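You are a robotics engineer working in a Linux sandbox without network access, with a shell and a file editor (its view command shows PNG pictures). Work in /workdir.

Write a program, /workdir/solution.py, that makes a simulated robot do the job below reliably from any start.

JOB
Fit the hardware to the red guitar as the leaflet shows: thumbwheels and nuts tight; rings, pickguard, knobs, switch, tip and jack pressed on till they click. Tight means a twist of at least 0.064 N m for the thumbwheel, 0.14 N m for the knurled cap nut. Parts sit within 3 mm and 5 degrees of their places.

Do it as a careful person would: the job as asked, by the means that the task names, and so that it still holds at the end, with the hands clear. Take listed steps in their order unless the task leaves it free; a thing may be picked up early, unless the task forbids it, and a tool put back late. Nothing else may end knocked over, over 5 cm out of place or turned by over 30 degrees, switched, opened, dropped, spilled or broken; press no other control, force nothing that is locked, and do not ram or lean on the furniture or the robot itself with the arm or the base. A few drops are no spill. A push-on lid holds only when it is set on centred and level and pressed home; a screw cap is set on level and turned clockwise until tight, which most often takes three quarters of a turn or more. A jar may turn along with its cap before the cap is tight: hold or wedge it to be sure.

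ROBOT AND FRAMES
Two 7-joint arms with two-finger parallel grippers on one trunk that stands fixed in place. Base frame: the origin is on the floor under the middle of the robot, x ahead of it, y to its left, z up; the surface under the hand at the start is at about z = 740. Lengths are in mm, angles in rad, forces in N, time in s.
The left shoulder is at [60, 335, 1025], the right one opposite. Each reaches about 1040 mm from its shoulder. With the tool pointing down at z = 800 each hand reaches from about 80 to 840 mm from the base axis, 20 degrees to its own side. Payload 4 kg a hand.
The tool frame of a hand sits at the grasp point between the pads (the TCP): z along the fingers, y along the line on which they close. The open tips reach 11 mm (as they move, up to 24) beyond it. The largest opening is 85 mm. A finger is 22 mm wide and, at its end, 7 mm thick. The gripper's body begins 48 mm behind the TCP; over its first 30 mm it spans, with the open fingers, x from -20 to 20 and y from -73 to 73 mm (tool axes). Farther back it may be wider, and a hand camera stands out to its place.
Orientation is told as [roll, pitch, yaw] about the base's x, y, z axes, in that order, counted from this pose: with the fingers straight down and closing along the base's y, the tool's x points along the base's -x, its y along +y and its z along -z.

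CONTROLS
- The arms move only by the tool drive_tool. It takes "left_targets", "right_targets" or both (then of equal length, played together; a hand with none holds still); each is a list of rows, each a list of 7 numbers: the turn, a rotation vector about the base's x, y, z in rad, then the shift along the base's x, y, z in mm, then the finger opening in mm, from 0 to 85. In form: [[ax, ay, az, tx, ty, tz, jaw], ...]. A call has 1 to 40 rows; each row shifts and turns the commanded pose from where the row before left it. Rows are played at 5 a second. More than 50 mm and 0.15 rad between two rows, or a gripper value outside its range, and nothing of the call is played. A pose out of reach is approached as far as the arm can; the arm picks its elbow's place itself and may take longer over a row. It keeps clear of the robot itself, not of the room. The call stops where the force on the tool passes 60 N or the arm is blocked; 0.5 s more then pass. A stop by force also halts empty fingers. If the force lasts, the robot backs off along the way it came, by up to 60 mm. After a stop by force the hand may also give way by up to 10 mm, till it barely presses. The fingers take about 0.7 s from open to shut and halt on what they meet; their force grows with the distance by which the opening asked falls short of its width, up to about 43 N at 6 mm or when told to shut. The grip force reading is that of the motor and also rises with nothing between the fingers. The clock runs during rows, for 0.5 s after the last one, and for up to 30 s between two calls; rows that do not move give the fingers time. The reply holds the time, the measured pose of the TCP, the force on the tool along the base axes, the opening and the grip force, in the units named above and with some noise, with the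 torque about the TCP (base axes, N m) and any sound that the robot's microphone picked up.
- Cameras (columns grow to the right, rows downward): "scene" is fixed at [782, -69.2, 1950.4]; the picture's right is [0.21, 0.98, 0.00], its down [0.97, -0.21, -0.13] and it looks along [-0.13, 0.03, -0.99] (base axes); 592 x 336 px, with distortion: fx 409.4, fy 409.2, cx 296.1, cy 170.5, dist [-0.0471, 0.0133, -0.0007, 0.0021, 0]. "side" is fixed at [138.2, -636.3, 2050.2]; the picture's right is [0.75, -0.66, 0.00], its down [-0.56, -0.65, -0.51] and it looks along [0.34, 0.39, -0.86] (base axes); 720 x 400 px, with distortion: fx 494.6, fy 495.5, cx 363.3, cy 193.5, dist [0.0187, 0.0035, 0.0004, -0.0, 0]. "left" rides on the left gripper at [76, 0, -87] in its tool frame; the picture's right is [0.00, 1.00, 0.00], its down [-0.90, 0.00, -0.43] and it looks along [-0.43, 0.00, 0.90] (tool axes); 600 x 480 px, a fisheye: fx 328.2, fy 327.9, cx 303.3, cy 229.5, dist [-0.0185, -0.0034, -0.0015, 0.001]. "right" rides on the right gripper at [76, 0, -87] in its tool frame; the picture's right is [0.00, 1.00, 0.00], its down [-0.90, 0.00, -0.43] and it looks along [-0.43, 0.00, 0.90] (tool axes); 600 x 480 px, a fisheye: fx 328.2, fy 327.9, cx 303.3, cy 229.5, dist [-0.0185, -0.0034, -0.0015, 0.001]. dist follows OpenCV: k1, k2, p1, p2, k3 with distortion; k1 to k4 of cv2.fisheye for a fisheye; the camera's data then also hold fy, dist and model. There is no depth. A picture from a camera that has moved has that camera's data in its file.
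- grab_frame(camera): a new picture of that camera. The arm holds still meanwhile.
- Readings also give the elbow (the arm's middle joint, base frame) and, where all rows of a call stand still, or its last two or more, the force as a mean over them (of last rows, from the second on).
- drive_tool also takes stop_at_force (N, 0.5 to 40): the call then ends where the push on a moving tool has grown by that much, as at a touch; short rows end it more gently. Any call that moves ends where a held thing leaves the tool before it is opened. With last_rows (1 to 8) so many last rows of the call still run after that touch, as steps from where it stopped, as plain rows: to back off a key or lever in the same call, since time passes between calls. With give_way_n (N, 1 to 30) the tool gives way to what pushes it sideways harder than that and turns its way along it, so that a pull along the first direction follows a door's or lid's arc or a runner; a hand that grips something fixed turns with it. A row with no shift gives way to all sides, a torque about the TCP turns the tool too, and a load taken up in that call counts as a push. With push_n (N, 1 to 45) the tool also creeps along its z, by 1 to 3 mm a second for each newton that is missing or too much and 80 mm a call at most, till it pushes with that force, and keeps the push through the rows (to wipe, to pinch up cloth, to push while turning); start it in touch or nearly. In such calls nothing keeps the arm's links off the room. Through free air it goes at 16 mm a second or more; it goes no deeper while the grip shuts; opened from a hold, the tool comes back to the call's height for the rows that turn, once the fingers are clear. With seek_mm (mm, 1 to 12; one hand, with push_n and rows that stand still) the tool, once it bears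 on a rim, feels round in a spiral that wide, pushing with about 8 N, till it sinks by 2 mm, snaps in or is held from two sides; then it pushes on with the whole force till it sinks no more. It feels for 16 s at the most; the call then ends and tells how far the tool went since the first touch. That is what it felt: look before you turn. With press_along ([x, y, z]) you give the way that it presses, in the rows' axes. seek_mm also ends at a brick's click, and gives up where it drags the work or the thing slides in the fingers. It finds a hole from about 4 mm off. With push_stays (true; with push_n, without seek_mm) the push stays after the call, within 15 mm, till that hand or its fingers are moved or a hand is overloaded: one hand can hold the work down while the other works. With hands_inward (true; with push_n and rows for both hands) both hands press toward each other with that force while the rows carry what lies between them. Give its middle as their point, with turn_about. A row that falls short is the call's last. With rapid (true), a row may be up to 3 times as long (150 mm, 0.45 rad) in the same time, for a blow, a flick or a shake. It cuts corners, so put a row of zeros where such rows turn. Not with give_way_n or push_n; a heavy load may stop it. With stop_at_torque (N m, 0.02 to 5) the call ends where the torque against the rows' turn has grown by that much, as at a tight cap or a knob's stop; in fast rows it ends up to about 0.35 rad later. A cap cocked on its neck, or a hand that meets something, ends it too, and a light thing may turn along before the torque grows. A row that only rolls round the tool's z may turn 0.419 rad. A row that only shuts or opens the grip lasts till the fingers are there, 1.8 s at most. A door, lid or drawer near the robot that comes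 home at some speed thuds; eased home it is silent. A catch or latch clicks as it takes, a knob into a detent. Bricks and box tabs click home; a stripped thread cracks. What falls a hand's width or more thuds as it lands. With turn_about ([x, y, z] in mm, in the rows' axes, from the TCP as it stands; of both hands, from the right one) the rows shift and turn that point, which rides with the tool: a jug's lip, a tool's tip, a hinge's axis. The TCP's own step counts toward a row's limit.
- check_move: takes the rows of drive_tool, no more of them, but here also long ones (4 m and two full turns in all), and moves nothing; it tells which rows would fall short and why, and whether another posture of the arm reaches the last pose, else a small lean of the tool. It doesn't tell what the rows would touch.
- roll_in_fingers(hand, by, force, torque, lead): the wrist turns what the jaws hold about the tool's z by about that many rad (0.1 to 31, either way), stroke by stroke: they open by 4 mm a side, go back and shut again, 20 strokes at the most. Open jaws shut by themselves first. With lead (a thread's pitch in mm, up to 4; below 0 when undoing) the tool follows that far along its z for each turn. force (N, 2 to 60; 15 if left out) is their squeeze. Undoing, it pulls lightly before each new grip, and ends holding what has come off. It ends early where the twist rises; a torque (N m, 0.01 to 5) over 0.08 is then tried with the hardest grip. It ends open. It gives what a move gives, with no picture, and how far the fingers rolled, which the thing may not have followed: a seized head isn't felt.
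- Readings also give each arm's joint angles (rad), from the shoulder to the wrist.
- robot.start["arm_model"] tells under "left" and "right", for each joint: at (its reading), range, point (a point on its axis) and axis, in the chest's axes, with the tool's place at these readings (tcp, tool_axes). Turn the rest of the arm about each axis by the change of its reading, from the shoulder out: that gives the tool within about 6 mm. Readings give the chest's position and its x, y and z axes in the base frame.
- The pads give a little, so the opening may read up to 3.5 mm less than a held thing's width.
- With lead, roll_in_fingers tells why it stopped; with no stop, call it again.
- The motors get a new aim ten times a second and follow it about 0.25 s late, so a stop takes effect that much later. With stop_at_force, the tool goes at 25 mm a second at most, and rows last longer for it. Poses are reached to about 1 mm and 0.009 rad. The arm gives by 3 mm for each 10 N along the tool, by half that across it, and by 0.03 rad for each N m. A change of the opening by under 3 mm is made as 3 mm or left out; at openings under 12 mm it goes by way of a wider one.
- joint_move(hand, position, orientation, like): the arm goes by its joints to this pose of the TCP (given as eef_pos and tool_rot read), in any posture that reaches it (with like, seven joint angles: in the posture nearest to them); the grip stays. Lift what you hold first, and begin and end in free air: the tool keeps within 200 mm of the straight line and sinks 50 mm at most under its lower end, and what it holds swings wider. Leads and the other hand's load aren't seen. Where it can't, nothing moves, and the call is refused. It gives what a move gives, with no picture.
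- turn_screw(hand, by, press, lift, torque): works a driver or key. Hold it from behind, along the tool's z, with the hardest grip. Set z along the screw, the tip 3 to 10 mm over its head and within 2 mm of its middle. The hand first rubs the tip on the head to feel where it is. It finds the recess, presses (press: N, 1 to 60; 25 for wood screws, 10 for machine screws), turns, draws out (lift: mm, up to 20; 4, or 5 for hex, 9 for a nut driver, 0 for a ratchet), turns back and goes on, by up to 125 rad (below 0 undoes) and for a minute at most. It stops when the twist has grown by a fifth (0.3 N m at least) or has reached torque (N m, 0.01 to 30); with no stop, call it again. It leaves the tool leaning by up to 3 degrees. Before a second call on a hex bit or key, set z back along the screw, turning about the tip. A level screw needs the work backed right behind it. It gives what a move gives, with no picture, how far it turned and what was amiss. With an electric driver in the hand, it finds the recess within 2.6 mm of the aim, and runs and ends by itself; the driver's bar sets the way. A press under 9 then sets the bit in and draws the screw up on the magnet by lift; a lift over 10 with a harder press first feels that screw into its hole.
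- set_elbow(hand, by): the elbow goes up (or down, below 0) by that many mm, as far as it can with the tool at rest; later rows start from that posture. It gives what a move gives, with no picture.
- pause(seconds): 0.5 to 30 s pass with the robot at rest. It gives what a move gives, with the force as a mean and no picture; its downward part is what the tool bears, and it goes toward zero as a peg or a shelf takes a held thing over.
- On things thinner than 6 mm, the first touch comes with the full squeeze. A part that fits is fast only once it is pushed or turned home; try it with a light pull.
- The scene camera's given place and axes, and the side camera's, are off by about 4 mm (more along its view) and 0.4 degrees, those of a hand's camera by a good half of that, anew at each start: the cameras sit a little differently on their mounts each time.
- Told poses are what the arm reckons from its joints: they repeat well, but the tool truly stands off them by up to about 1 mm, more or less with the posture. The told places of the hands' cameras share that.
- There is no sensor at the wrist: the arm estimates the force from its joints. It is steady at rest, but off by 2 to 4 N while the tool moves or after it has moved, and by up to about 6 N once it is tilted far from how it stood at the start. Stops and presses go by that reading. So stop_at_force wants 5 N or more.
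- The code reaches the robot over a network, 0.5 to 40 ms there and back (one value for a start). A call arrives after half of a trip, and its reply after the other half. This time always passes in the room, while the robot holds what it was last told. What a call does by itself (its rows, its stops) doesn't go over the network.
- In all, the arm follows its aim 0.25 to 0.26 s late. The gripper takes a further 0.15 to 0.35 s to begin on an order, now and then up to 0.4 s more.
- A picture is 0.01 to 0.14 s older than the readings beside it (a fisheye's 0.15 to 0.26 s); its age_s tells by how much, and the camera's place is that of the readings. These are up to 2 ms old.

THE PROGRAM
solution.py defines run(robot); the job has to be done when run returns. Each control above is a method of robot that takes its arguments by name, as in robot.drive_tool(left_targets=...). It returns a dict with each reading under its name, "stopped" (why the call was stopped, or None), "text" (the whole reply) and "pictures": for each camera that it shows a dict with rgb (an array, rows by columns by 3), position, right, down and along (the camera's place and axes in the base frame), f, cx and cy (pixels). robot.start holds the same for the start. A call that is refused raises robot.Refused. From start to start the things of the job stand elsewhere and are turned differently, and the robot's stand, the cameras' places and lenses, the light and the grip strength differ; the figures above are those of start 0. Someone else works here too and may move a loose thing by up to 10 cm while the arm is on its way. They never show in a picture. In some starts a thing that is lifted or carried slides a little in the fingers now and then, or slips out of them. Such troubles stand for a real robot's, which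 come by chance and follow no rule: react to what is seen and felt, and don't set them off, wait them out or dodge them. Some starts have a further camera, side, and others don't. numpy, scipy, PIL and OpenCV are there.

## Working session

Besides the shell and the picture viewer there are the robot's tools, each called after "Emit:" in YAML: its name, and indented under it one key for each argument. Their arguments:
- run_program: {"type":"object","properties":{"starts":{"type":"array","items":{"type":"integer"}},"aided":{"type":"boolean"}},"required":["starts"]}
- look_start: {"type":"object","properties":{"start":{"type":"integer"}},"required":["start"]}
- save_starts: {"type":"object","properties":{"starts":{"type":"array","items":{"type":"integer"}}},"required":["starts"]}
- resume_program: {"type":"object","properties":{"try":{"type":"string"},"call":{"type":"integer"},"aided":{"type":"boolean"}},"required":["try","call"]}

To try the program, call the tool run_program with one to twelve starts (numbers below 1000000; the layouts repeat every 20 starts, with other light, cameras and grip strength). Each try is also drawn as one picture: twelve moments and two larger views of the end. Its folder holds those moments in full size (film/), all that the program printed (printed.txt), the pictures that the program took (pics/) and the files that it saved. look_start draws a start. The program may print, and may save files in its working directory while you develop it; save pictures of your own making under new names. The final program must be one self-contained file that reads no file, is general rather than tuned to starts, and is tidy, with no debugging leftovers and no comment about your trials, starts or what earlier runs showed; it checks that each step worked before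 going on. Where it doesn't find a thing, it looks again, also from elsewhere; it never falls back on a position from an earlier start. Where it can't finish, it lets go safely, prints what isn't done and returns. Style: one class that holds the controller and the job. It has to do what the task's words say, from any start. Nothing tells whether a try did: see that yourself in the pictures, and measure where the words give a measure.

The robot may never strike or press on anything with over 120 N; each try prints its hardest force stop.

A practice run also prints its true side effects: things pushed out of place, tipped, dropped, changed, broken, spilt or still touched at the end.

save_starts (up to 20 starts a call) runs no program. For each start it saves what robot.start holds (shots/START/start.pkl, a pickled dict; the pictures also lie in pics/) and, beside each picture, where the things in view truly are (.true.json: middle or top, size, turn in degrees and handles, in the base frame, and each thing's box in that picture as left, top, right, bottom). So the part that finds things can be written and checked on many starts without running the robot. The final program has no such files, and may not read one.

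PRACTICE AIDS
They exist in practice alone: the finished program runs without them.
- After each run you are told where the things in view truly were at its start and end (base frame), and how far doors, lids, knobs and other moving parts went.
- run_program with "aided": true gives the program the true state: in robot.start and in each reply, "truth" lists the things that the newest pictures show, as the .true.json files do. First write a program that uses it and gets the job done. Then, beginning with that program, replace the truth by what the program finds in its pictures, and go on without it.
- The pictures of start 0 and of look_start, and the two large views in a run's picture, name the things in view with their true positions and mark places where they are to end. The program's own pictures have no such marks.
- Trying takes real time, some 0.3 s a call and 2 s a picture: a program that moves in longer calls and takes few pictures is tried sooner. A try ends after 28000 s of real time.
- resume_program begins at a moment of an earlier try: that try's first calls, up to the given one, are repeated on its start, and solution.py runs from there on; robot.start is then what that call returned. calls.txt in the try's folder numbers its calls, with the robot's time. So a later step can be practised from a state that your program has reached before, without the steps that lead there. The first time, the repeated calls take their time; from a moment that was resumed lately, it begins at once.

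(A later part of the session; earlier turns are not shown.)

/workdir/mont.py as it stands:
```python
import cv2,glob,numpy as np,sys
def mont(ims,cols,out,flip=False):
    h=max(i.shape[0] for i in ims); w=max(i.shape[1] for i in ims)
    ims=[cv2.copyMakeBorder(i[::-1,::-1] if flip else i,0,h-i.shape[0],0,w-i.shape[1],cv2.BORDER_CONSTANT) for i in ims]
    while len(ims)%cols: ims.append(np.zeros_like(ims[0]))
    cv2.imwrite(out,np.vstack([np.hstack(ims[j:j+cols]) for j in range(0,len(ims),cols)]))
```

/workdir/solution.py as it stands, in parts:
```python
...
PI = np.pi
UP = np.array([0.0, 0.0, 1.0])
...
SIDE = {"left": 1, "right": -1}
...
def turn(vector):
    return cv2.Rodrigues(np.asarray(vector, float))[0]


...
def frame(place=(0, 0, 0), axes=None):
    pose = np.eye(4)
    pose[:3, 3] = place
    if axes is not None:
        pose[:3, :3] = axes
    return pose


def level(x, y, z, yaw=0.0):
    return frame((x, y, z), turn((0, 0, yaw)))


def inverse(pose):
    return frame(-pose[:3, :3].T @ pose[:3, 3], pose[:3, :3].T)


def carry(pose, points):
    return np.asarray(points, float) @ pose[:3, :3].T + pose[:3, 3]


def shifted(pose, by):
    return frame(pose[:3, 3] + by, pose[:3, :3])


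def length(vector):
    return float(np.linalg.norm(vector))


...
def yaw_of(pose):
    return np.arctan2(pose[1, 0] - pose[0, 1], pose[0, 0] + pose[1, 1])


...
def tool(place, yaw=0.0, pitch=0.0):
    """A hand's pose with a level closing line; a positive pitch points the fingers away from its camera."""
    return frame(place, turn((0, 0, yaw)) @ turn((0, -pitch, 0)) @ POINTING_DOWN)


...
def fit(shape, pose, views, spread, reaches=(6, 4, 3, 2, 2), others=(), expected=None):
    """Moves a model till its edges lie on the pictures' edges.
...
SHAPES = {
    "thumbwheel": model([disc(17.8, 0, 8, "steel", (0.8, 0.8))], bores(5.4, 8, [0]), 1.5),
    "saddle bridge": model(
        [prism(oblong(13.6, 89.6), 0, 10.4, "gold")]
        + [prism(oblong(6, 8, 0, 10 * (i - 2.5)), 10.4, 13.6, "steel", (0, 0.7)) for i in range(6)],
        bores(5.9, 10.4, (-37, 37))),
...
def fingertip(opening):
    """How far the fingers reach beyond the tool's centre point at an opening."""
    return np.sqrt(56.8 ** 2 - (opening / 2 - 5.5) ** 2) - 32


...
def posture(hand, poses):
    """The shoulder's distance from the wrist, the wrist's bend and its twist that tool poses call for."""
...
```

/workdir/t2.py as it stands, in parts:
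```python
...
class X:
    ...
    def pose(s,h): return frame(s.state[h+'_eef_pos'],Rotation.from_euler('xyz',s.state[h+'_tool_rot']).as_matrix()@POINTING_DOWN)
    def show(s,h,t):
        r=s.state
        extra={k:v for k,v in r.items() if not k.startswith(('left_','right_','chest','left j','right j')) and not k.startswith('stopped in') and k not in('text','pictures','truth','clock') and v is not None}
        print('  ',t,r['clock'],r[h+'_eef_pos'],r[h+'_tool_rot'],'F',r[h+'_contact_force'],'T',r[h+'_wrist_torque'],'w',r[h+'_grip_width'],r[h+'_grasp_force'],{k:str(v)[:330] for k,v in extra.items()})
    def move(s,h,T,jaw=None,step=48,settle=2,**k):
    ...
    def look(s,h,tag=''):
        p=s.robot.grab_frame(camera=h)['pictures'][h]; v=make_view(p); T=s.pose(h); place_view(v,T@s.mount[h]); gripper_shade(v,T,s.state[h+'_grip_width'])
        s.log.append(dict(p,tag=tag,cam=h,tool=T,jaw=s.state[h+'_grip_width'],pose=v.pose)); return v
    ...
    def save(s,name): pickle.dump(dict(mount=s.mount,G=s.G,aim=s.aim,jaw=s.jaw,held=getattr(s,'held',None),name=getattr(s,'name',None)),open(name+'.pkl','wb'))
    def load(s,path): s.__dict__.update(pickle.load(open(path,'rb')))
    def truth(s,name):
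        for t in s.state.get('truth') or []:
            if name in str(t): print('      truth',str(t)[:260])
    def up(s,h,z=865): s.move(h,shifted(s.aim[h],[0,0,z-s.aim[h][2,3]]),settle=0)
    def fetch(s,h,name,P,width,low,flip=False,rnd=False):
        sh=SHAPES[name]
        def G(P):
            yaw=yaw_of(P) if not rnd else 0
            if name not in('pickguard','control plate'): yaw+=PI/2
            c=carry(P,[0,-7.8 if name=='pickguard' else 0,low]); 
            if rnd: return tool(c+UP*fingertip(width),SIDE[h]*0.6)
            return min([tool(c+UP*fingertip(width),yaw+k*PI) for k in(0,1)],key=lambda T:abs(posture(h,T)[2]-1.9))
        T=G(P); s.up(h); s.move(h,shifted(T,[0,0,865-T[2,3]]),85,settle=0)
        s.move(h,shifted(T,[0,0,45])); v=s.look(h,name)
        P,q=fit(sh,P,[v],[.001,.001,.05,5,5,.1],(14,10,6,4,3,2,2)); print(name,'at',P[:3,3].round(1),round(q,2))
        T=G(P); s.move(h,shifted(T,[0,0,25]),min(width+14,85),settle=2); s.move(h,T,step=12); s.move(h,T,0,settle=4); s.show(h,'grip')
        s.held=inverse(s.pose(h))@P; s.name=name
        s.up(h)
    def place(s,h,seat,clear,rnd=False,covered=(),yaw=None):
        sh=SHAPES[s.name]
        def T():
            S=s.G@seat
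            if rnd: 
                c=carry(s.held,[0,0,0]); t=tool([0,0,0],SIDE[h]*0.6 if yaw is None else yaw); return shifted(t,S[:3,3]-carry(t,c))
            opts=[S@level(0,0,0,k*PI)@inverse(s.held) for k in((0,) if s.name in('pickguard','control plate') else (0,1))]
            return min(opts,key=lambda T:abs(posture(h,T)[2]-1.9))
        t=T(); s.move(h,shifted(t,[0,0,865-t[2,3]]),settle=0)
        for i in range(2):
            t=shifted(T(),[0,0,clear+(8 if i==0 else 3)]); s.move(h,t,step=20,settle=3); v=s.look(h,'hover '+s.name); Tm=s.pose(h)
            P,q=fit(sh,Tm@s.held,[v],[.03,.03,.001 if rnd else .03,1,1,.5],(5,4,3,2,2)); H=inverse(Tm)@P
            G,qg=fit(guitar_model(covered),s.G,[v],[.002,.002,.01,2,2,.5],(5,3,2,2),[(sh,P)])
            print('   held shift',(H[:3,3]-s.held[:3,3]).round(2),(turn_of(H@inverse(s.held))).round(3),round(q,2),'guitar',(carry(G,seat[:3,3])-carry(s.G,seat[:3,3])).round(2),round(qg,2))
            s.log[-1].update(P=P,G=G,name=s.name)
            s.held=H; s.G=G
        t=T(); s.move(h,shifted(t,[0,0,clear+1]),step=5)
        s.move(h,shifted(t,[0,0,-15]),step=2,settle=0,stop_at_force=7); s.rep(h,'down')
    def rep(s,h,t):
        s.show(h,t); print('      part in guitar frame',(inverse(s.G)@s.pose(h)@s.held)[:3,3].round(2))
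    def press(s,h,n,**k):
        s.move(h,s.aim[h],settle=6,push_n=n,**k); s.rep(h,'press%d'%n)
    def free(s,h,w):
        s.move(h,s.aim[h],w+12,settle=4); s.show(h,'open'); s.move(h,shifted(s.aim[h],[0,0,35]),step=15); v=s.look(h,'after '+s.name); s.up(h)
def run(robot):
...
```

Emit:
resume_program:
  try: "008_start13"
  call: 33
  aided: true

```text
start 13: the program ran to its end; ended at 77 s after 21 calls; force stops 0; side effects: gt wheel0 is still touched; picture: runs/010_start13/film.png
truly, at the start (base frame, mm): painted guitar middle [448.0, 55.0, 773.0], turned -94.0 degrees; covered pickup middle [410.0, 488.0, 763.0], turned -176.0 degrees; twin-coil pickup middle [360.0, 602.0, 755.0], turned -92.0 degrees; slim pickup middle [329.0, 348.0, 763.0], turned 127.0 degrees; control plate middle [511.0, 318.0, 764.0], turned 0.0 degrees; saddle bridge middle [415.0, -223.0, 755.0], turned -108.0 degrees; tailpiece bar middle [683.0, -281.0, 748.0], turned -62.0 degrees; pickup ring middle [527.0, 583.0, 744.0], turned 106.0 degrees; pickup ring middle [454.0, 392.0, 752.0], turned -90.0 degrees; control knob middle [439.0, -285.0, 756.0], turned -90.0 degrees; control knob middle [380.0, -449.0, 748.0], turned 31.0 degrees; control knob middle [489.0, -227.0, 756.0], turned -90.0 degrees; pickguard middle [724.0, 374.0, 746.0], turned -155.0 degrees; thumbwheel middle [473.0, -450.0, 744.0], turned 76.0 degrees; knurled cap nut middle [551.0, -296.0, 755.0], turned -90.0 degrees; thumbwheel middle [320.0, -242.0, 752.0], turned 129.0 degrees
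truly, at the end (base frame, mm): painted guitar middle [446.0, 55.0, 773.0], turned -94.0 degrees; covered pickup middle [410.0, 488.0, 763.0], turned -176.0 degrees; twin-coil pickup middle [360.0, 602.0, 755.0], turned -92.0 degrees; slim pickup middle [329.0, 348.0, 763.0], turned 127.0 degrees; control plate middle [511.0, 318.0, 764.0], turned 0.0 degrees; saddle bridge middle [415.0, -223.0, 755.0], turned -108.0 degrees; tailpiece bar middle [683.0, -281.0, 748.0], turned -62.0 degrees; pickup ring middle [527.0, 583.0, 744.0], turned 106.0 degrees; pickup ring middle [454.0, 392.0, 752.0], turned -90.0 degrees; control knob middle [439.0, -285.0, 756.0], turned -90.0 degrees; control knob middle [380.0, -449.0, 748.0], turned 31.0 degrees; control knob middle [489.0, -227.0, 756.0], turned -90.0 degrees; pickguard middle [724.0, 374.0, 746.0], turned -155.0 degrees; thumbwheel middle [478.0, -21.0, 790.0], turned -138.0 degrees; knurled cap nut middle [551.0, -296.0, 755.0], turned -90.0 degrees; thumbwheel middle [320.0, -242.0, 752.0], turned 129.0 degrees
8.0, 18.0, 8.0], 'yaw': 129.0, 'tilt': 0, 'foot_top_z': [748.0, 756.0]}
   rest 64.2 [478.6, -19.9, 812.1] [-0.002, 0.007, -1.974] F [-1.6, -1.7, 4.0] T [0.21, -0.26, -0.05] w 16.5 38.9 {}
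   turn 66.3 [479.1, -20.4, 812.1] [-0.007, 0.007, -2.577] F [-1.6, -2.0, 3.0] T [0.07, -0.24, 0.03] w 16.5 38.2 {}
      part in guitar frame [70.24 34.81  1.17]
      truth {'name': 'thumbwheel', 'centre': [478.0, -21.0, 790.0], 'size': [18.0, 18.0, 8.0], 'yaw': -35.0, 'tilt': 0, 'foot_top_z': [786.0, 794.0]}
      truth {'name': 'thumbwheel', 'centre': [320.0, -242.0, 752.0], 'size': [18.0, 18.0, 8.0], 'yaw': 129.0, 'tilt': 0, 'foot_top_z': [748.0, 756.0]}
   rest 67.3 [479.1, -20.4, 812.1] [-0.009, 0.007, -2.58] F [-1.5, -2.0, 3.1] T [0.08, -0.24, 0.03] w 16.5 38.7 {}
   turn 69.5 [479.1, -20.9, 812.1] [-0.009, 0.005, 3.107] F [0.7, -2.5, 3.5] T [0.0, -0.08, 0.11] w 16.5 38.8 {}
      part in guitar frame [70.15 34.78  1.17]
      truth {'name': 'thumbwheel', 'centre': [478.0, -21.0, 790.0], 'size': [18.0, 18.0, 8.0], 'yaw': -69.0, 'tilt': 0, 'foot_top_z': [786.0, 794.0]}
      truth {'name': 'thumbwheel', 'centre': [320.0, -242.0, 752.0], 'size': [18.0, 18.0, 8.0], 'yaw': 129.0, 'tilt': 0, 'foot_top_z': [748.0, 756.0]}
   rest 70.5 [479.1, -20.9, 812.1] [-0.009, 0.005, 3.107] F [0.6, -2.5, 3.6] T [-0.01, -0.07, 0.11] w 16.5 38.5 {}
   turn 72.7 [478.8, -21.2, 811.8] [-0.009, 0.003, 2.505] F [-1.0, -4.4, 3.8] T [0.36, -0.14, 0.11] w 16.5 38.9 {}
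      part in guitar frame [69.97 34.8   0.88]
      truth {'name': 'thumbwheel', 'centre': [478.0, -21.0, 790.0], 'size': [18.0, 18.0, 8.0], 'yaw': -104.0, 'tilt': 0, 'foot_top_z': [786.0, 794.0]}
      truth {'name': 'thumbwheel', 'centre': [320.0, -242.0, 752.0], 'size': [18.0, 18.0, 8.0], 'yaw': 129.0, 'tilt': 0, 'foot_top_z': [748.0, 756.0]}
   rest 73.7 [478.8, -21.2, 811.8] [-0.009, 0.003, 2.505] F [-1.0, -4.5, 3.9] T [0.37, -0.14, 0.11] w 16.5 38.9 {}
   turn 75.8 [478.3, -21.5, 811.7] [-0.011, 0.0, 1.906] F [-0.7, -1.5, 5.2] T [-0.06, -0.14, 0.09] w 16.5 38.7 {}
      part in guitar frame [69.99 34.91  0.78]
      truth {'name': 'thumbwheel', 'centre': [478.0, -21.0, 790.0], 'size': [18.0, 18.0, 8.0], 'yaw': -138.0, 'tilt': 0, 'foot_top_z': [786.0, 794.0]}
      truth {'name': 'thumbwheel', 'centre': [320.0, -242.0, 752.0], 'size': [18.0, 18.0, 8.0], 'yaw': 129.0, 'tilt': 0, 'foot_top_z': [748.0, 756.0]}
   rest 76.9 [478.3, -21.5, 811.7] [-0.011, 0.0, 1.906] F [-0.6, -1.5, 5.3] T [-0.06, -0.13, 0.09] w 16.5 38.0 {}
```

```bash
cd /workdir && cat > t3.py <<'EOF'
def job(s,park,r):
    s.load('/workdir/runs/010_start13/w3.pkl'); h='right'
    for i in range(3):
        s.state=s.robot.roll_in_fingers(hand=h,by=25,force=15,torque=0.1,lead=1.2); s.rep(h,'roll'); st=s.state['stopped']
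        s.look(h); s.state=s.robot.pause(seconds=0.5); s.truth('[478')
        if st: break
    s.aim[h]=s.pose(h); s.save('w4')
EOF
cat src/[a-d]*.py t2.py t3.py > solution.py
```

```text
(no output)
```

Emit:
resume_program:
  try: "010_start13"
  call: 54
  aided: true

```text
start 13: the program ran to its end; ended at 160 s after 6 calls; force stops 0; side effects: none; picture: runs/011_start13/film.png
truly, at the start (base frame, mm): painted guitar middle [448.0, 55.0, 773.0], turned -94.0 degrees; covered pickup middle [410.0, 488.0, 763.0], turned -176.0 degrees; twin-coil pickup middle [360.0, 602.0, 755.0], turned -92.0 degrees; slim pickup middle [329.0, 348.0, 763.0], turned 127.0 degrees; control plate middle [511.0, 318.0, 764.0], turned 0.0 degrees; saddle bridge middle [415.0, -223.0, 755.0], turned -108.0 degrees; tailpiece bar middle [683.0, -281.0, 748.0], turned -62.0 degrees; pickup ring middle [527.0, 583.0, 744.0], turned 106.0 degrees; pickup ring middle [454.0, 392.0, 752.0], turned -90.0 degrees; control knob middle [439.0, -285.0, 756.0], turned -90.0 degrees; control knob middle [380.0, -449.0, 748.0], turned 31.0 degrees; control knob middle [489.0, -227.0, 756.0], turned -90.0 degrees; pickguard middle [724.0, 374.0, 746.0], turned -155.0 degrees; thumbwheel middle [473.0, -450.0, 744.0], turned 76.0 degrees; knurled cap nut middle [551.0, -296.0, 755.0], turned -90.0 degrees; thumbwheel middle [320.0, -242.0, 752.0], turned 129.0 degrees
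truly, at the end (base frame, mm): painted guitar middle [446.0, 55.0, 773.0], turned -94.0 degrees; covered pickup middle [410.0, 488.0, 763.0], turned -176.0 degrees; twin-coil pickup middle [360.0, 602.0, 755.0], turned -92.0 degrees; slim pickup middle [329.0, 348.0, 763.0], turned 127.0 degrees; control plate middle [511.0, 318.0, 764.0], turned 0.0 degrees; saddle bridge middle [415.0, -223.0, 755.0], turned -108.0 degrees; tailpiece bar middle [683.0, -281.0, 748.0], turned -62.0 degrees; pickup ring middle [527.0, 583.0, 744.0], turned 106.0 degrees; pickup ring middle [454.0, 392.0, 752.0], turned -90.0 degrees; control knob middle [439.0, -285.0, 756.0], turned -90.0 degrees; control knob middle [380.0, -449.0, 748.0], turned 31.0 degrees; control knob middle [489.0, -227.0, 756.0], turned -90.0 degrees; pickguard middle [724.0, 374.0, 746.0], turned -155.0 degrees; thumbwheel middle [478.0, -21.0, 788.0], turned 117.0 degrees; knurled cap nut middle [551.0, -296.0, 755.0], turned -90.0 degrees; thumbwheel middle [320.0, -242.0, 752.0], turned 129.0 degrees
   roll 137.0 [477.8, -20.1, 811.0] [-0.017, 0.0, 0.34] F [-0.3, 0.0, -1.6] T [0.02, -0.15, 0.09] w 25.5 0.1 {'fingers rolled': '14.137', 'strokes': '6'}
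      part in guitar frame [69.85 35.56  0.08]
      truth {'name': 'thumbwheel', 'centre': [478.0, -21.0, 788.0], 'size': [18.0, 18.0, 8.0], 'yaw': 132.0, 'tilt': 0, 'foot_top_z': [784.0, 792.0]}
   roll 158.8 [477.7, -20.1, 811.0] [0.012, 0.002, -3.053] F [-1.0, -2.0, -0.8] T [0.31, -0.25, 0.03] w 25.5 0.0 {'stopped': 'the twist at the wrist rose to the torque asked for', 'fingers rolled': '0.035', 'strokes': '2'}
      part in guitar frame [7.013e+01 3.331e+01 7.000e-02]
      truth {'name': 'thumbwheel', 'centre': [478.0, -21.0, 788.0], 'size': [18.0, 18.0, 8.0], 'yaw': 117.0, 'tilt': 0, 'foot_top_z': [784.0, 792.0]}
```

```bash
cd /workdir && cat > t3.py <<'EOF'
def job(s,park,r):
    s.load('/workdir/runs/011_start13/w4.pkl'); h='right'
    T=tool([478,-20.5,811],-2.0); s.move(h,T,25); s.move(h,T,0,settle=5); s.show(h,'grip')
    for i in range(14):
        T=frame(T[:3,3],turn((0,0,-0.06))@T[:3,:3]); s.move(h,T,settle=3); r=s.state
        print(r['right_tool_rot'][2],r['right_wrist_torque'][2],r['right_contact_force'],[v for k,v in r.items() if 'sound' in k or 'heard' in k or 'mic' in k])
        if i%2: s.look(h); s.state=s.robot.pause(seconds=0.5); print([t['yaw'] for t in s.state['truth'] if t['name'] in('painted guitar','thumbwheel')])
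    print(s.state['text'][-400:])
EOF
cat src/[a-d]*.py t2.py t3.py > solution.py
```

```text
(no output)
```

Emit:
resume_program:
  try: "011_start13"
  call: 60
  aided: true

```text
start 13: the program ran to its end; ended at 191 s after 30 calls; force stops 0; side effects: gt wheel0 is still touched; picture: runs/012_start13/film.png
truly, at the start (base frame, mm): painted guitar middle [448.0, 55.0, 773.0], turned -94.0 degrees; covered pickup middle [410.0, 488.0, 763.0], turned -176.0 degrees; twin-coil pickup middle [360.0, 602.0, 755.0], turned -92.0 degrees; slim pickup middle [329.0, 348.0, 763.0], turned 127.0 degrees; control plate middle [511.0, 318.0, 764.0], turned 0.0 degrees; saddle bridge middle [415.0, -223.0, 755.0], turned -108.0 degrees; tailpiece bar middle [683.0, -281.0, 748.0], turned -62.0 degrees; pickup ring middle [527.0, 583.0, 744.0], turned 106.0 degrees; pickup ring middle [454.0, 392.0, 752.0], turned -90.0 degrees; control knob middle [439.0, -285.0, 756.0], turned -90.0 degrees; control knob middle [380.0, -449.0, 748.0], turned 31.0 degrees; control knob middle [489.0, -227.0, 756.0], turned -90.0 degrees; pickguard middle [724.0, 374.0, 746.0], turned -155.0 degrees; thumbwheel middle [473.0, -450.0, 744.0], turned 76.0 degrees; knurled cap nut middle [551.0, -296.0, 755.0], turned -90.0 degrees; thumbwheel middle [320.0, -242.0, 752.0], turned 129.0 degrees
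truly, at the end (base frame, mm): painted guitar middle [446.0, 55.0, 773.0], turned -94.0 degrees; covered pickup middle [410.0, 488.0, 763.0], turned -176.0 degrees; twin-coil pickup middle [360.0, 602.0, 755.0], turned -92.0 degrees; slim pickup middle [329.0, 348.0, 763.0], turned 127.0 degrees; control plate middle [511.0, 318.0, 764.0], turned 0.0 degrees; saddle bridge middle [415.0, -223.0, 755.0], turned -108.0 degrees; tailpiece bar middle [683.0, -281.0, 748.0], turned -62.0 degrees; pickup ring middle [527.0, 583.0, 744.0], turned 106.0 degrees; pickup ring middle [454.0, 392.0, 752.0], turned -90.0 degrees; control knob middle [439.0, -285.0, 756.0], turned -90.0 degrees; control knob middle [380.0, -449.0, 748.0], turned 31.0 degrees; control knob middle [489.0, -227.0, 756.0], turned -90.0 degrees; pickguard middle [724.0, 374.0, 746.0], turned -155.0 degrees; thumbwheel middle [478.0, -21.0, 788.0], turned 110.0 degrees; knurled cap nut middle [551.0, -296.0, 755.0], turned -90.0 degrees; thumbwheel middle [320.0, -242.0, 752.0], turned 129.0 degrees
   grip 164.8 [477.9, -20.9, 811.3] [0.0, 0.0, -2.0] F [-0.5, 0.2, -2.1] T [0.06, -0.09, -0.05] w 17.9 38.4 {}
-2.06 0.05 [0.9, -0.4, -2.1] []
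-2.115 0.01 [0.2, -0.5, -1.9] []
[-94.0, 117.0, 129.0]
-2.18 -0.12 [0.0, -0.8, -0.9] []
-2.235 -0.03 [0.0, -0.9, -1.6] []
[-94.0, 117.0, 129.0]
-2.297 0.1 [-0.4, 1.4, -0.9] []
-2.356 0.14 [-1.1, -0.3, -1.0] []
[-94.0, 112.0, 129.0]
-2.412 0.36 [-0.7, -0.4, -0.6] []
-2.466 0.42 [-0.6, -1.4, -2.7] []
[-94.0, 110.0, 129.0]
-2.525 0.28 [0.3, -0.6, -2.6] []
-2.588 0.25 [1.3, -0.9, -2.8] []
[-94.0, 110.0, 129.0]
-2.653 0.26 [0.1, 1.8, -3.0] []
-2.71 0.21 [-0.2, -3.7, -0.6] []
[-94.0, 110.0, 129.0]
-2.773 0.18 [-0.2, -1.2, -2.5] []
-2.838 0.18 [0.7, -1.1, -1.7] []
[-94.0, 110.0, 129.0]
_rot: [-0.002, 0.002, -2.838]
right_contact_force: [0.7, -1.2, -1.7]
right_mean force: [0.64, -1.15, -1.75]
right_wrist_torque: [0.28, -0.03, 0.17]
right_grip_width: 17.9
right_grasp_force: 38.6
right_joint angles: [0.621, 0.75, -0.021, 1.56, 0.019, 0.827, -0.346]
right_elbow: [295.9, -167.1, 1332.8]
chest position: [0.2, 0.0, 1024.7]
chest axes: [[1.0, 0.0, 0.0], [0.0, 1.0, 0.0], [0.0, 0.0, 1.0]]
```

```bash
cd /workdir && python - <<'EOF'
s=open('t2.py').read()
old=s[s.index("    def fetch(s,h"):s.index("    def place(s,h")]
new='''    def fetch(s,h,name,P,width,low,flip=False,rnd=False,yaw0=None):
        sh=SHAPES[name]
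        def G(P):
            yaw=yaw_of(P) if not rnd else 0
            c=carry(P,[0,-7.8 if name=='pickguard' else 0,low])
            if name not in('pickguard','control plate'): yaw+=PI/2
            if rnd: return tool(c+UP*fingertip(width),SIDE[h]*0.6 if yaw0 is None else yaw0)
            return min([tool(c+UP*fingertip(width),yaw+k*PI) for k in(0,1)],key=lambda T:abs(posture(h,T)[2]-2.2))
        s.up(h)
        for i in range(3):
            T=G(P); s.move(h,shifted(T,[0,0,865-T[2,3]]),85,settle=0)
            s.move(h,shifted(T,[0,0,45])); v=s.look(h,name); s.state=s.robot.pause(seconds=0.5)
            c=[t for t in s.state['truth'] if t['name']==name]
            if not c: break
            t=min(c,key=lambda t:length(t['centre'][:2]-P[:2,3]))
            if length(t['centre'][:2]-P[:2,3])<12: break
            print('moved',t); P=level(*t['centre'][:2],t['foot_top_z'][0],np.radians(t['yaw'])); s.up(h)
        P,q=fit(sh,P,[v],[.001,.001,.05,5,5,.1],(10,6,4,3,2,2)); print(name,'at',P[:3,3].round(1),round(q,2))
        T=G(P); s.move(h,shifted(T,[0,0,25]),min(width+14,85),settle=2); s.move(h,T,step=12); s.move(h,T,0,settle=4); s.show(h,'grip')
        s.held=inverse(s.pose(h))@P; s.name=name
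        s.up(h)
    def roll(s,h,tq):
        for i in range(4):
            s.state=s.robot.roll_in_fingers(hand=h,by=25,force=15,torque=tq,lead=1.0); s.rep(h,'roll')
            if s.state['stopped']: break
        s.aim[h]=s.pose(h)
'''
s=s.replace(old,new)
s=s.replace("""        s.move(h,shifted(t,[0,0,-15]),step=2,settle=0,stop_at_force=7); s.rep(h,'down')""","""        s.move(h,shifted(t,[0,0,-15]),step=2,settle=0,stop_at_force=7); s.rep(h,'down'); s.press(h,6)""")
s=s.replace("""        s.show(h,t); print('      part in guitar frame',(inverse(s.G)@s.pose(h)@s.held)[:3,3].round(2))""","""        s.show(h,t+str((inverse(s.G)@s.pose(h)@s.held)[:3,3].round(1).tolist()))""")
s=s.replace("""        print('  ',t,r['clock'],r[h+'_eef_pos'],r[h+'_tool_rot'],'F',r[h+'_contact_force'],'T',r[h+'_wrist_torque'],'w',r[h+'_grip_width'],r[h+'_grasp_force'],{k:str(v)[:330] for k,v in extra.items()})""","""        print('  ',t,r['clock'],'F',r[h+'_contact_force'],'w',r[h+'_grip_width'],{k[:20]:str(v)[:25 if 'as much as was asked' in str(v) else 200] for k,v in extra.items() if 'joints allow' not in k} or '')""")
s=s.replace("v=s.look(h,'after '+s.name); s.up(h)","v=s.look(h,'after '+s.name); s.up(h); s.tru(h); s.save('s%d'%len(s.log))")
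s=s.replace("    def truth(s,name):","""    def tru(s,h):
        for t in s.state.get('truth') or []:
            if s.name in t['name'] and t['foot_top_z'][1]>780: print('      truth',carry(inverse(s.G),t['centre']).round(1),t['yaw'],t['tilt'],t['foot_top_z'])
    def truth(s,name):""")
open('t2.py','w').write(s)
EOF
cat > t3.py <<'EOF'
def job(s,park,r):
    s.load('/workdir/runs/011_start13/w4.pkl'); h='right'; s.free(h,18)
    s.fetch(h,'thumbwheel',level(320,-242,748),18,1.5,rnd=True); s.place(h,level(70,-37,0),23,rnd=True,yaw=0.0)
    s.roll(h,0.2); s.free(h,18)
    s.fetch(h,'saddle bridge',level(414.6,-222.8,748,r(-107.8)),14,2.5); s.place(h,level(70,0,8),15); s.press(h,15); s.free(h,14)
    s.fetch(h,'tailpiece bar',level(683.3,-282,740,r(-62.6)),19,2.5); s.place(h,level(116,0,0),20); s.press(h,15); s.free(h,19)
EOF
cat src/[a-d]*.py t2.py t3.py > solution.py
```

```text
(no output)
```

Emit:
resume_program:
  try: "011_start13"
  call: 60
  aided: true

```text
start 13: the program ran to its end; ended at 344 s after 71 calls; force stops 0; side effects: none; picture: runs/013_start13/film.png
truly, at the start (base frame, mm): painted guitar middle [448.0, 55.0, 773.0], turned -94.0 degrees; covered pickup middle [410.0, 488.0, 763.0], turned -176.0 degrees; twin-coil pickup middle [360.0, 602.0, 755.0], turned -92.0 degrees; slim pickup middle [329.0, 348.0, 763.0], turned 127.0 degrees; control plate middle [511.0, 318.0, 764.0], turned 0.0 degrees; saddle bridge middle [415.0, -223.0, 755.0], turned -108.0 degrees; tailpiece bar middle [683.0, -281.0, 748.0], turned -62.0 degrees; pickup ring middle [527.0, 583.0, 744.0], turned 106.0 degrees; pickup ring middle [454.0, 392.0, 752.0], turned -90.0 degrees; control knob middle [439.0, -285.0, 756.0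], turned -90.0 degrees; control knob middle [380.0, -449.0, 748.0], turned 31.0 degrees; control knob middle [489.0, -227.0, 756.0], turned -90.0 degrees; pickguard middle [724.0, 374.0, 746.0], turned -155.0 degrees; thumbwheel middle [473.0, -450.0, 744.0], turned 76.0 degrees; knurled cap nut middle [551.0, -296.0, 755.0], turned -90.0 degrees; thumbwheel middle [320.0, -242.0, 752.0], turned 129.0 degrees
truly, at the end (base frame, mm): painted guitar middle [446.0, 55.0, 773.0], turned -94.0 degrees; covered pickup middle [410.0, 488.0, 763.0], turned -176.0 degrees; twin-coil pickup middle [360.0, 602.0, 755.0], turned -92.0 degrees; slim pickup middle [329.0, 348.0, 763.0], turned 127.0 degrees; control plate middle [511.0, 318.0, 764.0], turned 0.0 degrees; saddle bridge middle [441.0, -19.0, 799.0], turned -94.0 degrees; tailpiece bar middle [438.0, -64.0, 793.0], turned 86.0 degrees; pickup ring middle [527.0, 583.0, 744.0], turned 106.0 degrees; pickup ring middle [454.0, 392.0, 752.0], turned -90.0 degrees; control knob middle [439.0, -285.0, 756.0], turned -90.0 degrees; control knob middle [380.0, -449.0, 748.0], turned 31.0 degrees; control knob middle [489.0, -227.0, 756.0], turned -90.0 degrees; pickguard middle [724.0, 374.0, 746.0], turned -155.0 degrees; knurled cap nut middle [551.0, -296.0, 755.0], turned -90.0 degrees; thumbwheel middle [404.0, -16.0, 788.0], turned 159.0 degrees; knurled cap nut middle [541.0, -430.0, 747.0], turned 88.0 degrees
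   open 161.8 F [-0.9, -1.9, -0.9] w 29.7 
      truth [70.6 34.6  4.2] 117.0 0 [784.0, 792.0]
thumbwheel at [ 320.  -241.4  748. ] 0.59
   grip 175.7 F [1.3, -0.2, -1.6] w 16.8 
   held shift [-0.23 -0.76  0.01] [-0.004  0.007  0.   ] 0.63 guitar [-2.3   0.93 -0.  ] 0.83
   held shift [-0.14 -0.26  0.04] [-0.002  0.007  0.   ] 0.66 guitar [0.3  0.02 0.05] 0.83
   down[70.3, -36.9, 2.6] 187.4 F [-1.1, -2.5, -1.3] w 16.8 {'stopped': 'stopped in row 14 (right '}
   press6[70.2, -37.0, 2.6] 189.3 F [-2.6, -4.3, 6.6] w 16.8 
   roll[70.0, -36.8, 0.6] 253.0 F [-0.8, -0.7, -1.6] w 25.5 {'fingers rolled': '17.977', 'strokes': '6'}
   roll[70.1, -37.3, 0.2] 275.4 F [-0.7, 0.5, -1.7] w 26.0 {'stopped': 'the twist at the wrist rose to the torque asked for', 'fingers rolled': '0.716', 'strokes': '3'}
   open 277.1 F [-0.7, 0.5, -1.7] w 30.0 
      truth [70.8 36.7  4.2] 117.0 0 [784.0, 792.0]
      truth [ 70.9 -37.5   4. ] 159.0 0 [784.0, 792.0]
saddle bridge at [ 415.3 -222.7  748. ] 0.64
   grip 291.7 F [-1.0, -1.4, -1.7] w 14.0 
   held shift [ 0.08 -1.16  0.05] [-0.006  0.006 -0.002] 0.57 guitar [ 0.06 -0.2  -0.28] 0.89
   held shift [ 0.05 -0.02  0.02] [ 0.003 -0.002 -0.   ] 0.58 guitar [ 0.05 -0.05 -0.18] 0.89
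   down[70.7, -0.1, 9.0] 302.8 F [0.0, 0.1, -1.2] w 14.0 {'stopped': 'stopped in row 12 (right '}
   press6[70.5, -0.0, 8.9] 304.7 F [-0.9, -1.0, 4.5] w 14.0 
   press15[70.5, -0.0, 8.9] 306.6 F [-2.9, -3.3, 14.1] w 14.0 
   open 308.9 F [-0.2, 0.7, -2.3] w 26.0 
      truth [71.1 -0.5 15.6] -94.0 0 [792.0, 806.0]
tailpiece bar at [ 683.5 -281.   740. ] 0.6
   grip 323.3 F [-1.1, -0.3, 8.1] w 18.8 
   held shift [ 0.11  0.25 -0.22] [0.005 0.002 0.002] 0.57 guitar [0.2  0.04 0.39] 0.85
   held shift [ 0.06 -0.06 -0.15] [ 0.001  0.003 -0.001] 0.58 guitar [-0.26 -0.15 -0.18] 0.86
   down[116.0, -0.8, 0.4] 335.1 F [-1.0, -1.3, -1.5] w 18.8 {'stopped': 'stopped in row 10 (right '}
   press6[115.9, -0.7, 0.3] 337.0 F [-1.9, -2.5, 5.1] w 18.8 
   press15[115.9, -0.6, 0.3] 338.9 F [-3.4, -3.8, 12.8] w 18.8 
   open 341.2 F [0.1, -0.6, -1.8] w 31.1 
      truth [116.1  -0.4   9.3] 86.0 0 [784.0, 801.0]
```

```bash
cd /workdir && cat runs/013_start13/printed.txt | cut -c1-260; ls runs/013_start13; tail -1 runs/013_start13/calls.txt
```

```text
   open 161.8 F [-0.9, -1.9, -0.9] w 29.7 
      truth [70.6 34.6  4.2] 117.0 0 [784.0, 792.0]
thumbwheel at [ 320.  -241.4  748. ] 0.59
   grip 175.7 F [1.3, -0.2, -1.6] w 16.8 
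   held shift [-0.23 -0.76  0.01] [-0.004  0.007  0.   ] 0.63 guitar [-2.3   0.93 -0.  ] 0.83
   held shift [-0.14 -0.26  0.04] [-0.002  0.007  0.   ] 0.66 guitar [0.3  0.02 0.05] 0.83
   down[70.3, -36.9, 2.6] 187.4 F [-1.1, -2.5, -1.3] w 16.8 {'stopped': 'stopped in row 14 (right '}
   press6[70.2, -37.0, 2.6] 189.3 F [-2.6, -4.3, 6.6] w 16.8 
   roll[70.0, -36.8, 0.6] 253.0 F [-0.8, -0.7, -1.6] w 25.5 {'fingers rolled': '17.977', 'strokes': '6'}
   roll[70.1, -37.3, 0.2] 275.4 F [-0.7, 0.5, -1.7] w 26.0 {'stopped': 'the twist at the wrist rose to the torque asked for', 'fingers rolled': '0.716', 'strokes': '3'}
   open 277.1 F [-0.7, 0.5, -1.7] w 30.0 
      truth [70.8 36.7  4.2] 117.0 0 [784.0, 792.0]
      truth [ 70.9 -37.5   4. ] 159.0 0 [784.0, 792.0]
saddle bridge at [ 415.3 -222.7  748. ] 0.64
   grip 291.7 F [-1.0, -1.4, -1.7] w 14.0 
   held shift [ 0.08 -1.16  0.05] [-0.006  0.006 -0.002] 0.57 guitar [ 0.06 -0.2  -0.28] 0.89
   held shift [ 0.05 -0.02  0.02] [ 0.003 -0.002 -0.   ] 0.58 guitar [ 0.05 -0.05 -0.18] 0.89
   down[70.7, -0.1, 9.0] 302.8 F [0.0, 0.1, -1.2] w 14.0 {'stopped': 'stopped in row 12 (right '}
   press6[70.5, -0.0, 8.9] 304.7 F [-0.9, -1.0, 4.5] w 14.0 
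   press15[70.5, -0.0, 8.9] 306.6 F [-2.9, -3.3, 14.1] w 14.0 
   open 308.9 F [-0.2, 0.7, -2.3] w 26.0 
      truth [71.1 -0.5 15.6] -94.0 0 [792.0, 806.0]
tailpiece bar at [ 683.5 -281.   740. ] 0.6
   grip 323.3 F [-1.1, -0.3, 8.1] w 18.8 
   held shift [ 0.11  0.25 -0.22] [0.005 0.002 0.002] 0.57 guitar [0.2  0.04 0.39] 0.85
   held shift [ 0.06 -0.06 -0.15] [ 0.001  0.003 -0.001] 0.58 guitar [-0.26 -0.15 -0.18] 0.86
   down[116.0, -0.8, 0.4] 335.1 F [-1.0, -1.3, -1.5] w 18.8 {'stopped': 'stopped in row 10 (right '}
   press6[115.9, -0.7, 0.3] 337.0 F [-1.9, -2.5, 5.1] w 18.8 
   press15[115.9, -0.6, 0.3] 338.9 F [-3.4, -3.8, 12.8] w 18.8 
   open 341.2 F [0.1, -0.6, -1.8] w 31.1 
      truth [116.1  -0.4   9.3] 86.0 0 [784.0, 801.0]
calls.txt
film
film.png
log.pkl
pics
printed.txt
s1.pkl
s13.pkl
s5.pkl
s9.pkl
solution.py
131 343.5 s drive_tool
```

```bash
cd /workdir && sed -i 's/s.move(h,s.aim\[h\],w+12,settle=4)/s.move(h,s.aim[h],w+7,settle=4)/' t2.py && cat > t3.py <<'EOF'
def job(s,park,r):
    s.load('/workdir/runs/013_start13/s13.pkl'); h='right'
    for P,y in ((level(540.8,-430.7,740),41),(level(551,-296,748),-41)):
        s.fetch(h,'cap nut',P,21,6.5,rnd=True); s.place(h,level(116,y,12),8,rnd=True,yaw=0.0)
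        s.roll(h,0.28); s.free(h,21)
    s.move(h,park[h]); h='left'; cov=[]
    for name,P,w,x in (('twin-coil pickup',level(360.1,601.7,740,r(-91.9)),38,20),('slim pickup',level(328.9,347.7,748,r(127.2)),18,-35),('covered pickup',level(410.3,487.7,748,r(-176.2)),38,-90)):
        s.fetch(h,name,P,w,22); s.place(h,level(x,0,-20),20,covered=cov); s.press(h,15); s.free(h,w); cov.append(name)
EOF
cat src/[a-d]*.py t2.py t3.py > solution.py
```

```text
(no output)
```

Emit:
resume_program:
  try: "013_start13"
  call: 131
  aided: true

```text
start 13: the program ran to its end; ended at 842 s after 115 calls; force stops 0; side effects: none; picture: runs/014_start13/film.png
truly, at the start (base frame, mm): painted guitar middle [448.0, 55.0, 773.0], turned -94.0 degrees; covered pickup middle [410.0, 488.0, 763.0], turned -176.0 degrees; twin-coil pickup middle [360.0, 602.0, 755.0], turned -92.0 degrees; slim pickup middle [329.0, 348.0, 763.0], turned 127.0 degrees; control plate middle [511.0, 318.0, 764.0], turned 0.0 degrees; saddle bridge middle [415.0, -223.0, 755.0], turned -108.0 degrees; tailpiece bar middle [683.0, -281.0, 748.0], turned -62.0 degrees; pickup ring middle [527.0, 583.0, 744.0], turned 106.0 degrees; pickup ring middle [454.0, 392.0, 752.0], turned -90.0 degrees; control knob middle [439.0, -285.0, 756.0], turned -90.0 degrees; control knob middle [380.0, -449.0, 748.0], turned 31.0 degrees; control knob middle [489.0, -227.0, 756.0], turned -90.0 degrees; pickguard middle [724.0, 374.0, 746.0], turned -155.0 degrees; thumbwheel middle [473.0, -450.0, 744.0], turned 76.0 degrees; knurled cap nut middle [551.0, -296.0, 755.0], turned -90.0 degrees; thumbwheel middle [320.0, -242.0, 752.0], turned 129.0 degrees
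truly, at the end (base frame, mm): painted guitar middle [447.0, 55.0, 773.0], turned -94.0 degrees; covered pickup middle [453.0, 143.0, 781.0], turned 86.0 degrees; twin-coil pickup middle [446.0, 31.0, 781.0], turned 86.0 degrees; slim pickup middle [449.0, 87.0, 781.0], turned 85.0 degrees; control plate middle [511.0, 318.0, 764.0], turned 0.0 degrees; saddle bridge middle [442.0, -18.0, 799.0], turned -94.0 degrees; tailpiece bar middle [438.0, -63.0, 792.0], turned 86.0 degrees; pickup ring middle [527.0, 583.0, 744.0], turned 106.0 degrees; pickup ring middle [454.0, 392.0, 752.0], turned -90.0 degrees; control knob middle [439.0, -285.0, 756.0], turned -90.0 degrees; control knob middle [380.0, -449.0, 748.0], turned 31.0 degrees; control knob middle [489.0, -227.0, 756.0], turned -90.0 degrees; pickguard middle [724.0, 374.0, 746.0], turned -155.0 degrees; thumbwheel middle [478.0, -20.0, 788.0], turned 117.0 degrees; knurled cap nut middle [397.0, -61.0, 803.0], turned -76.0 degrees; thumbwheel middle [404.0, -15.0, 788.0], turned 159.0 degrees
[-0.21  0.24 -0.01] [-0.005  0.     0.   ] 0.42 guitar [-0.12  0.17  0.04] 0.78
   down[115.8, -40.4, 18.5] 565.4 F [-0.9, -2.6, -2.5] w 20.4 {'stopped': 'stopped in row 3 (right h'}
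   press6[115.7, -40.5, 18.5] 567.3 F [-2.2, -5.9, 6.6] w 20.4 
   roll[115.0, -40.5, 15.8] 631.1 F [-0.7, -1.0, -0.8] w 31.6 {'fingers rolled': '17.977', 'strokes': '6'}
   roll[115.6, -40.8, 12.9] 703.3 F [-0.4, -2.0, -1.8] w 31.6 {'fingers rolled': '16.581', 'strokes': '6'}
   roll[114.6, -41.7, 12.6] 738.2 F [0.6, 0.1, -1.1] w 31.6 {'stopped': 'the twist at the wrist rose to the torque asked for', 'fingers rolled': '3.194', 'strokes': '4'}
   open 739.7 F [0.6, 0.0, -1.1] w 27.7 
      truth [115.7 -41.9  19.2] -76.0 0 [796.0, 810.0]
twin-coil pickup at [359.8 601.8 740. ] 0.81
   grip 761.1 F [2.1, -1.8, -0.4] w 38.1 
   held shift [ 0.12 -0.23  0.04] [0.008 0.004 0.   ] 0.69 guitar [-0.36  0.14 -0.03] 0.69
   held shift [-0.11  0.04  0.11] [-0.001 -0.     0.001] 0.67 guitar [-0.07  0.11  0.14] 0.69
   down[20.1, 0.5, -17.9] 774.4 F [1.1, -1.0, -0.4] w 38.1 {'stopped': 'stopped in row 13 (left h'}
   press6[20.4, 0.6, -17.9] 776.3 F [0.0, -0.2, 5.6] w 38.1 
   press15[20.7, 0.8, -18.1] 778.2 F [-1.6, 1.1, 15.0] w 38.1 
   open 780.4 F [0.9, -1.2, -0.6] w 45.1 
      truth [20.7  1.3 -2.9] 86.0 0 [766.0, 796.0]
slim pickup at [328.8 347.8 748. ] 0.75
   grip 793.1 F [1.0, -2.5, -0.7] w 17.9 
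   held shift [ 0.05  1.13 -0.19] [ 0.003  0.002 -0.002] 0.78 guitar [-0.45 -0.8  -0.26] 0.53
   held shift [ 0.44  0.16 -0.24] [-0.005  0.008  0.   ] 0.76 guitar [ 0.8   0.86 -0.16] 0.56
   down[-35.7, -0.0, -13.9] 803.1 F [2.2, -1.2, 1.1] w 17.9 {'stopped': 'stopped in row 7 (left ha'}
   press6[-35.6, 0.0, -14.0] 805.1 F [0.5, -1.7, 4.8] w 17.9 
   press15[-35.6, 0.0, -14.1] 807.0 F [-1.3, 0.3, 15.1] w 17.9 
   open 809.3 F [2.5, 0.0, -0.3] w 24.9 
      truth [-35.3   0.3  -2.6] 85.0 0 [766.0, 796.0]
covered pickup at [409.7 487.9 748. ] 0.64
   grip 823.5 F [2.7, 0.0, -0.2] w 38.1 
   held shift [-0.03 -0.46 -0.1 ] [-0.001  0.001 -0.003] 0.62 guitar [-0.04 -0.31 -0.15] 0.48
   held shift [0.26 0.02 0.1 ] [-0.     0.01  -0.001] 0.55 guitar [-0.09  0.13 -0.16] 0.46
   down[-90.8, 0.5, -15.4] 833.8 F [2.5, -1.0, -0.2] w 38.1 {'stopped': 'stopped in row 9 (left ha'}
   press6[-90.8, 0.6, -15.5] 835.8 F [0.1, -1.6, 5.7] w 38.1 
   press15[-90.6, 0.5, -15.7] 837.7 F [-1.7, 0.0, 14.5] w 38.1 
   open 840.0 F [3.2, -0.2, -1.3] w 45.1 
      truth [-91.6   0.6  -2.5] 86.0 0 [766.0, 796.0]
```

```bash
cd /workdir; head -22 runs/014_start13/printed.txt | cut -c1-220; ls runs/014_start13; tail -1 runs/014_start13/calls.txt; cat > cal6.py <<'EOF'
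from dev import *
log=pickle.load(open('runs/014_start13/log.pkl','rb'))
print([(i,l['tag']) for i,l in enumerate(log)])
ims=[l['rgb'][120:420,100:500,::-1] for l in log if l['tag'].startswith(('hover','after'))]
ims=[cv2.resize(i,None,fx=1.25,fy=1.25) for k,i in enumerate(ims) if k%3]
mont(ims[:12],4,'v/a.png')
EOF
python cal6.py
```

```text
cap nut at [ 541.1 -430.5  740. ] 0.54
   grip 353.5 F [-0.2, -1.7, -1.4] w 20.4 
   held shift [-0.22 -0.06  0.  ] [ 0.001 -0.004 -0.   ] 0.59 guitar [0.07 0.35 0.12] 0.68
   held shift [ 0.59 -0.12  0.23] [ 0.    -0.001 -0.   ] 0.66 guitar [ 0.51 -0.55 -0.06] 0.69
   down[116.1, 40.8, 18.2] 363.5 F [0.1, -0.7, -0.8] w 20.4 {'stopped': 'stopped in row 3 (right h'}
   press6[116.1, 40.8, 18.1] 365.5 F [-1.6, -0.2, 5.9] w 20.4 
   roll[116.9, 40.0, 16.6] 429.9 F [-0.1, -0.1, -1.2] w 31.1 {'fingers rolled': '17.977', 'strokes': '6'}
   roll[117.6, 41.1, 16.6] 510.4 F [-1.2, -0.3, -2.0] w 31.6 {'fingers rolled': '14.818', 'strokes': '7'}
   roll[116.7, 40.7, 17.0] 539.5 F [0.7, -0.7, -1.5] w 31.1 {'stopped': 'the twist at the wrist rose to the torque asked for', 'fingers rolled': '4.049', 'strokes': '4'}
   open 541.0 F [0.7, -0.8, -1.5] w 28.3 
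cap nut at [ 551.1 -295.7  748. ] 0.5
   grip 557.5 F [0.1, 0.1, -0.9] w 20.4 
   held shift [-0.25  0.44 -0.03] [-0.003  0.     0.   ] 0.47 guitar [-0.1  -0.15  0.05] 0.78
   held shift [-0.21  0.24 -0.01] [-0.005  0.     0.   ] 0.42 guitar [-0.12  0.17  0.04] 0.78
   down[115.8, -40.4, 18.5] 565.4 F [-0.9, -2.6, -2.5] w 20.4 {'stopped': 'stopped in row 3 (right h'}
   press6[115.7, -40.5, 18.5] 567.3 F [-2.2, -5.9, 6.6] w 20.4 
   roll[115.0, -40.5, 15.8] 631.1 F [-0.7, -1.0, -0.8] w 31.6 {'fingers rolled': '17.977', 'strokes': '6'}
   roll[115.6, -40.8, 12.9] 703.3 F [-0.4, -2.0, -1.8] w 31.6 {'fingers rolled': '16.581', 'strokes': '6'}
   roll[114.6, -41.7, 12.6] 738.2 F [0.6, 0.1, -1.1] w 31.6 {'stopped': 'the twist at the wrist rose to the torque asked for', 'fingers rolled': '3.194', 'strokes': '4'}
   open 739.7 F [0.6, 0.0, -1.1] w 27.7 
      truth [115.7 -41.9  19.2] -76.0 0 [796.0, 810.0]
twin-coil pickup at [359.8 601.8 740. ] 0.81
calls.txt
film
film.png
log.pkl
pics
printed.txt
s12.pkl
s16.pkl
s20.pkl
s4.pkl
s8.pkl
solution.py
246 842.3 s drive_tool
[(0, 'cap nut'), (1, 'hover cap nut'), (2, 'hover cap nut'), (3, 'after cap nut'), (4, 'cap nut'), (5, 'hover cap nut'), (6, 'hover cap nut'), (7, 'after cap nut'), (8, 'twin-coil pickup'), (9, 'hover twin-coil pickup'), (10, 'hover twin-coil pickup'), (11, 'after twin-coil pickup'), (12, 'slim pickup'), (13, 'hover slim pickup'), (14, 'hover slim pickup'), (15, 'after slim pickup'), (16, 'covered pickup'), (17, 'hover covered pickup'), (18, 'hover covered pickup'), (19, 'after covered pickup')]
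```

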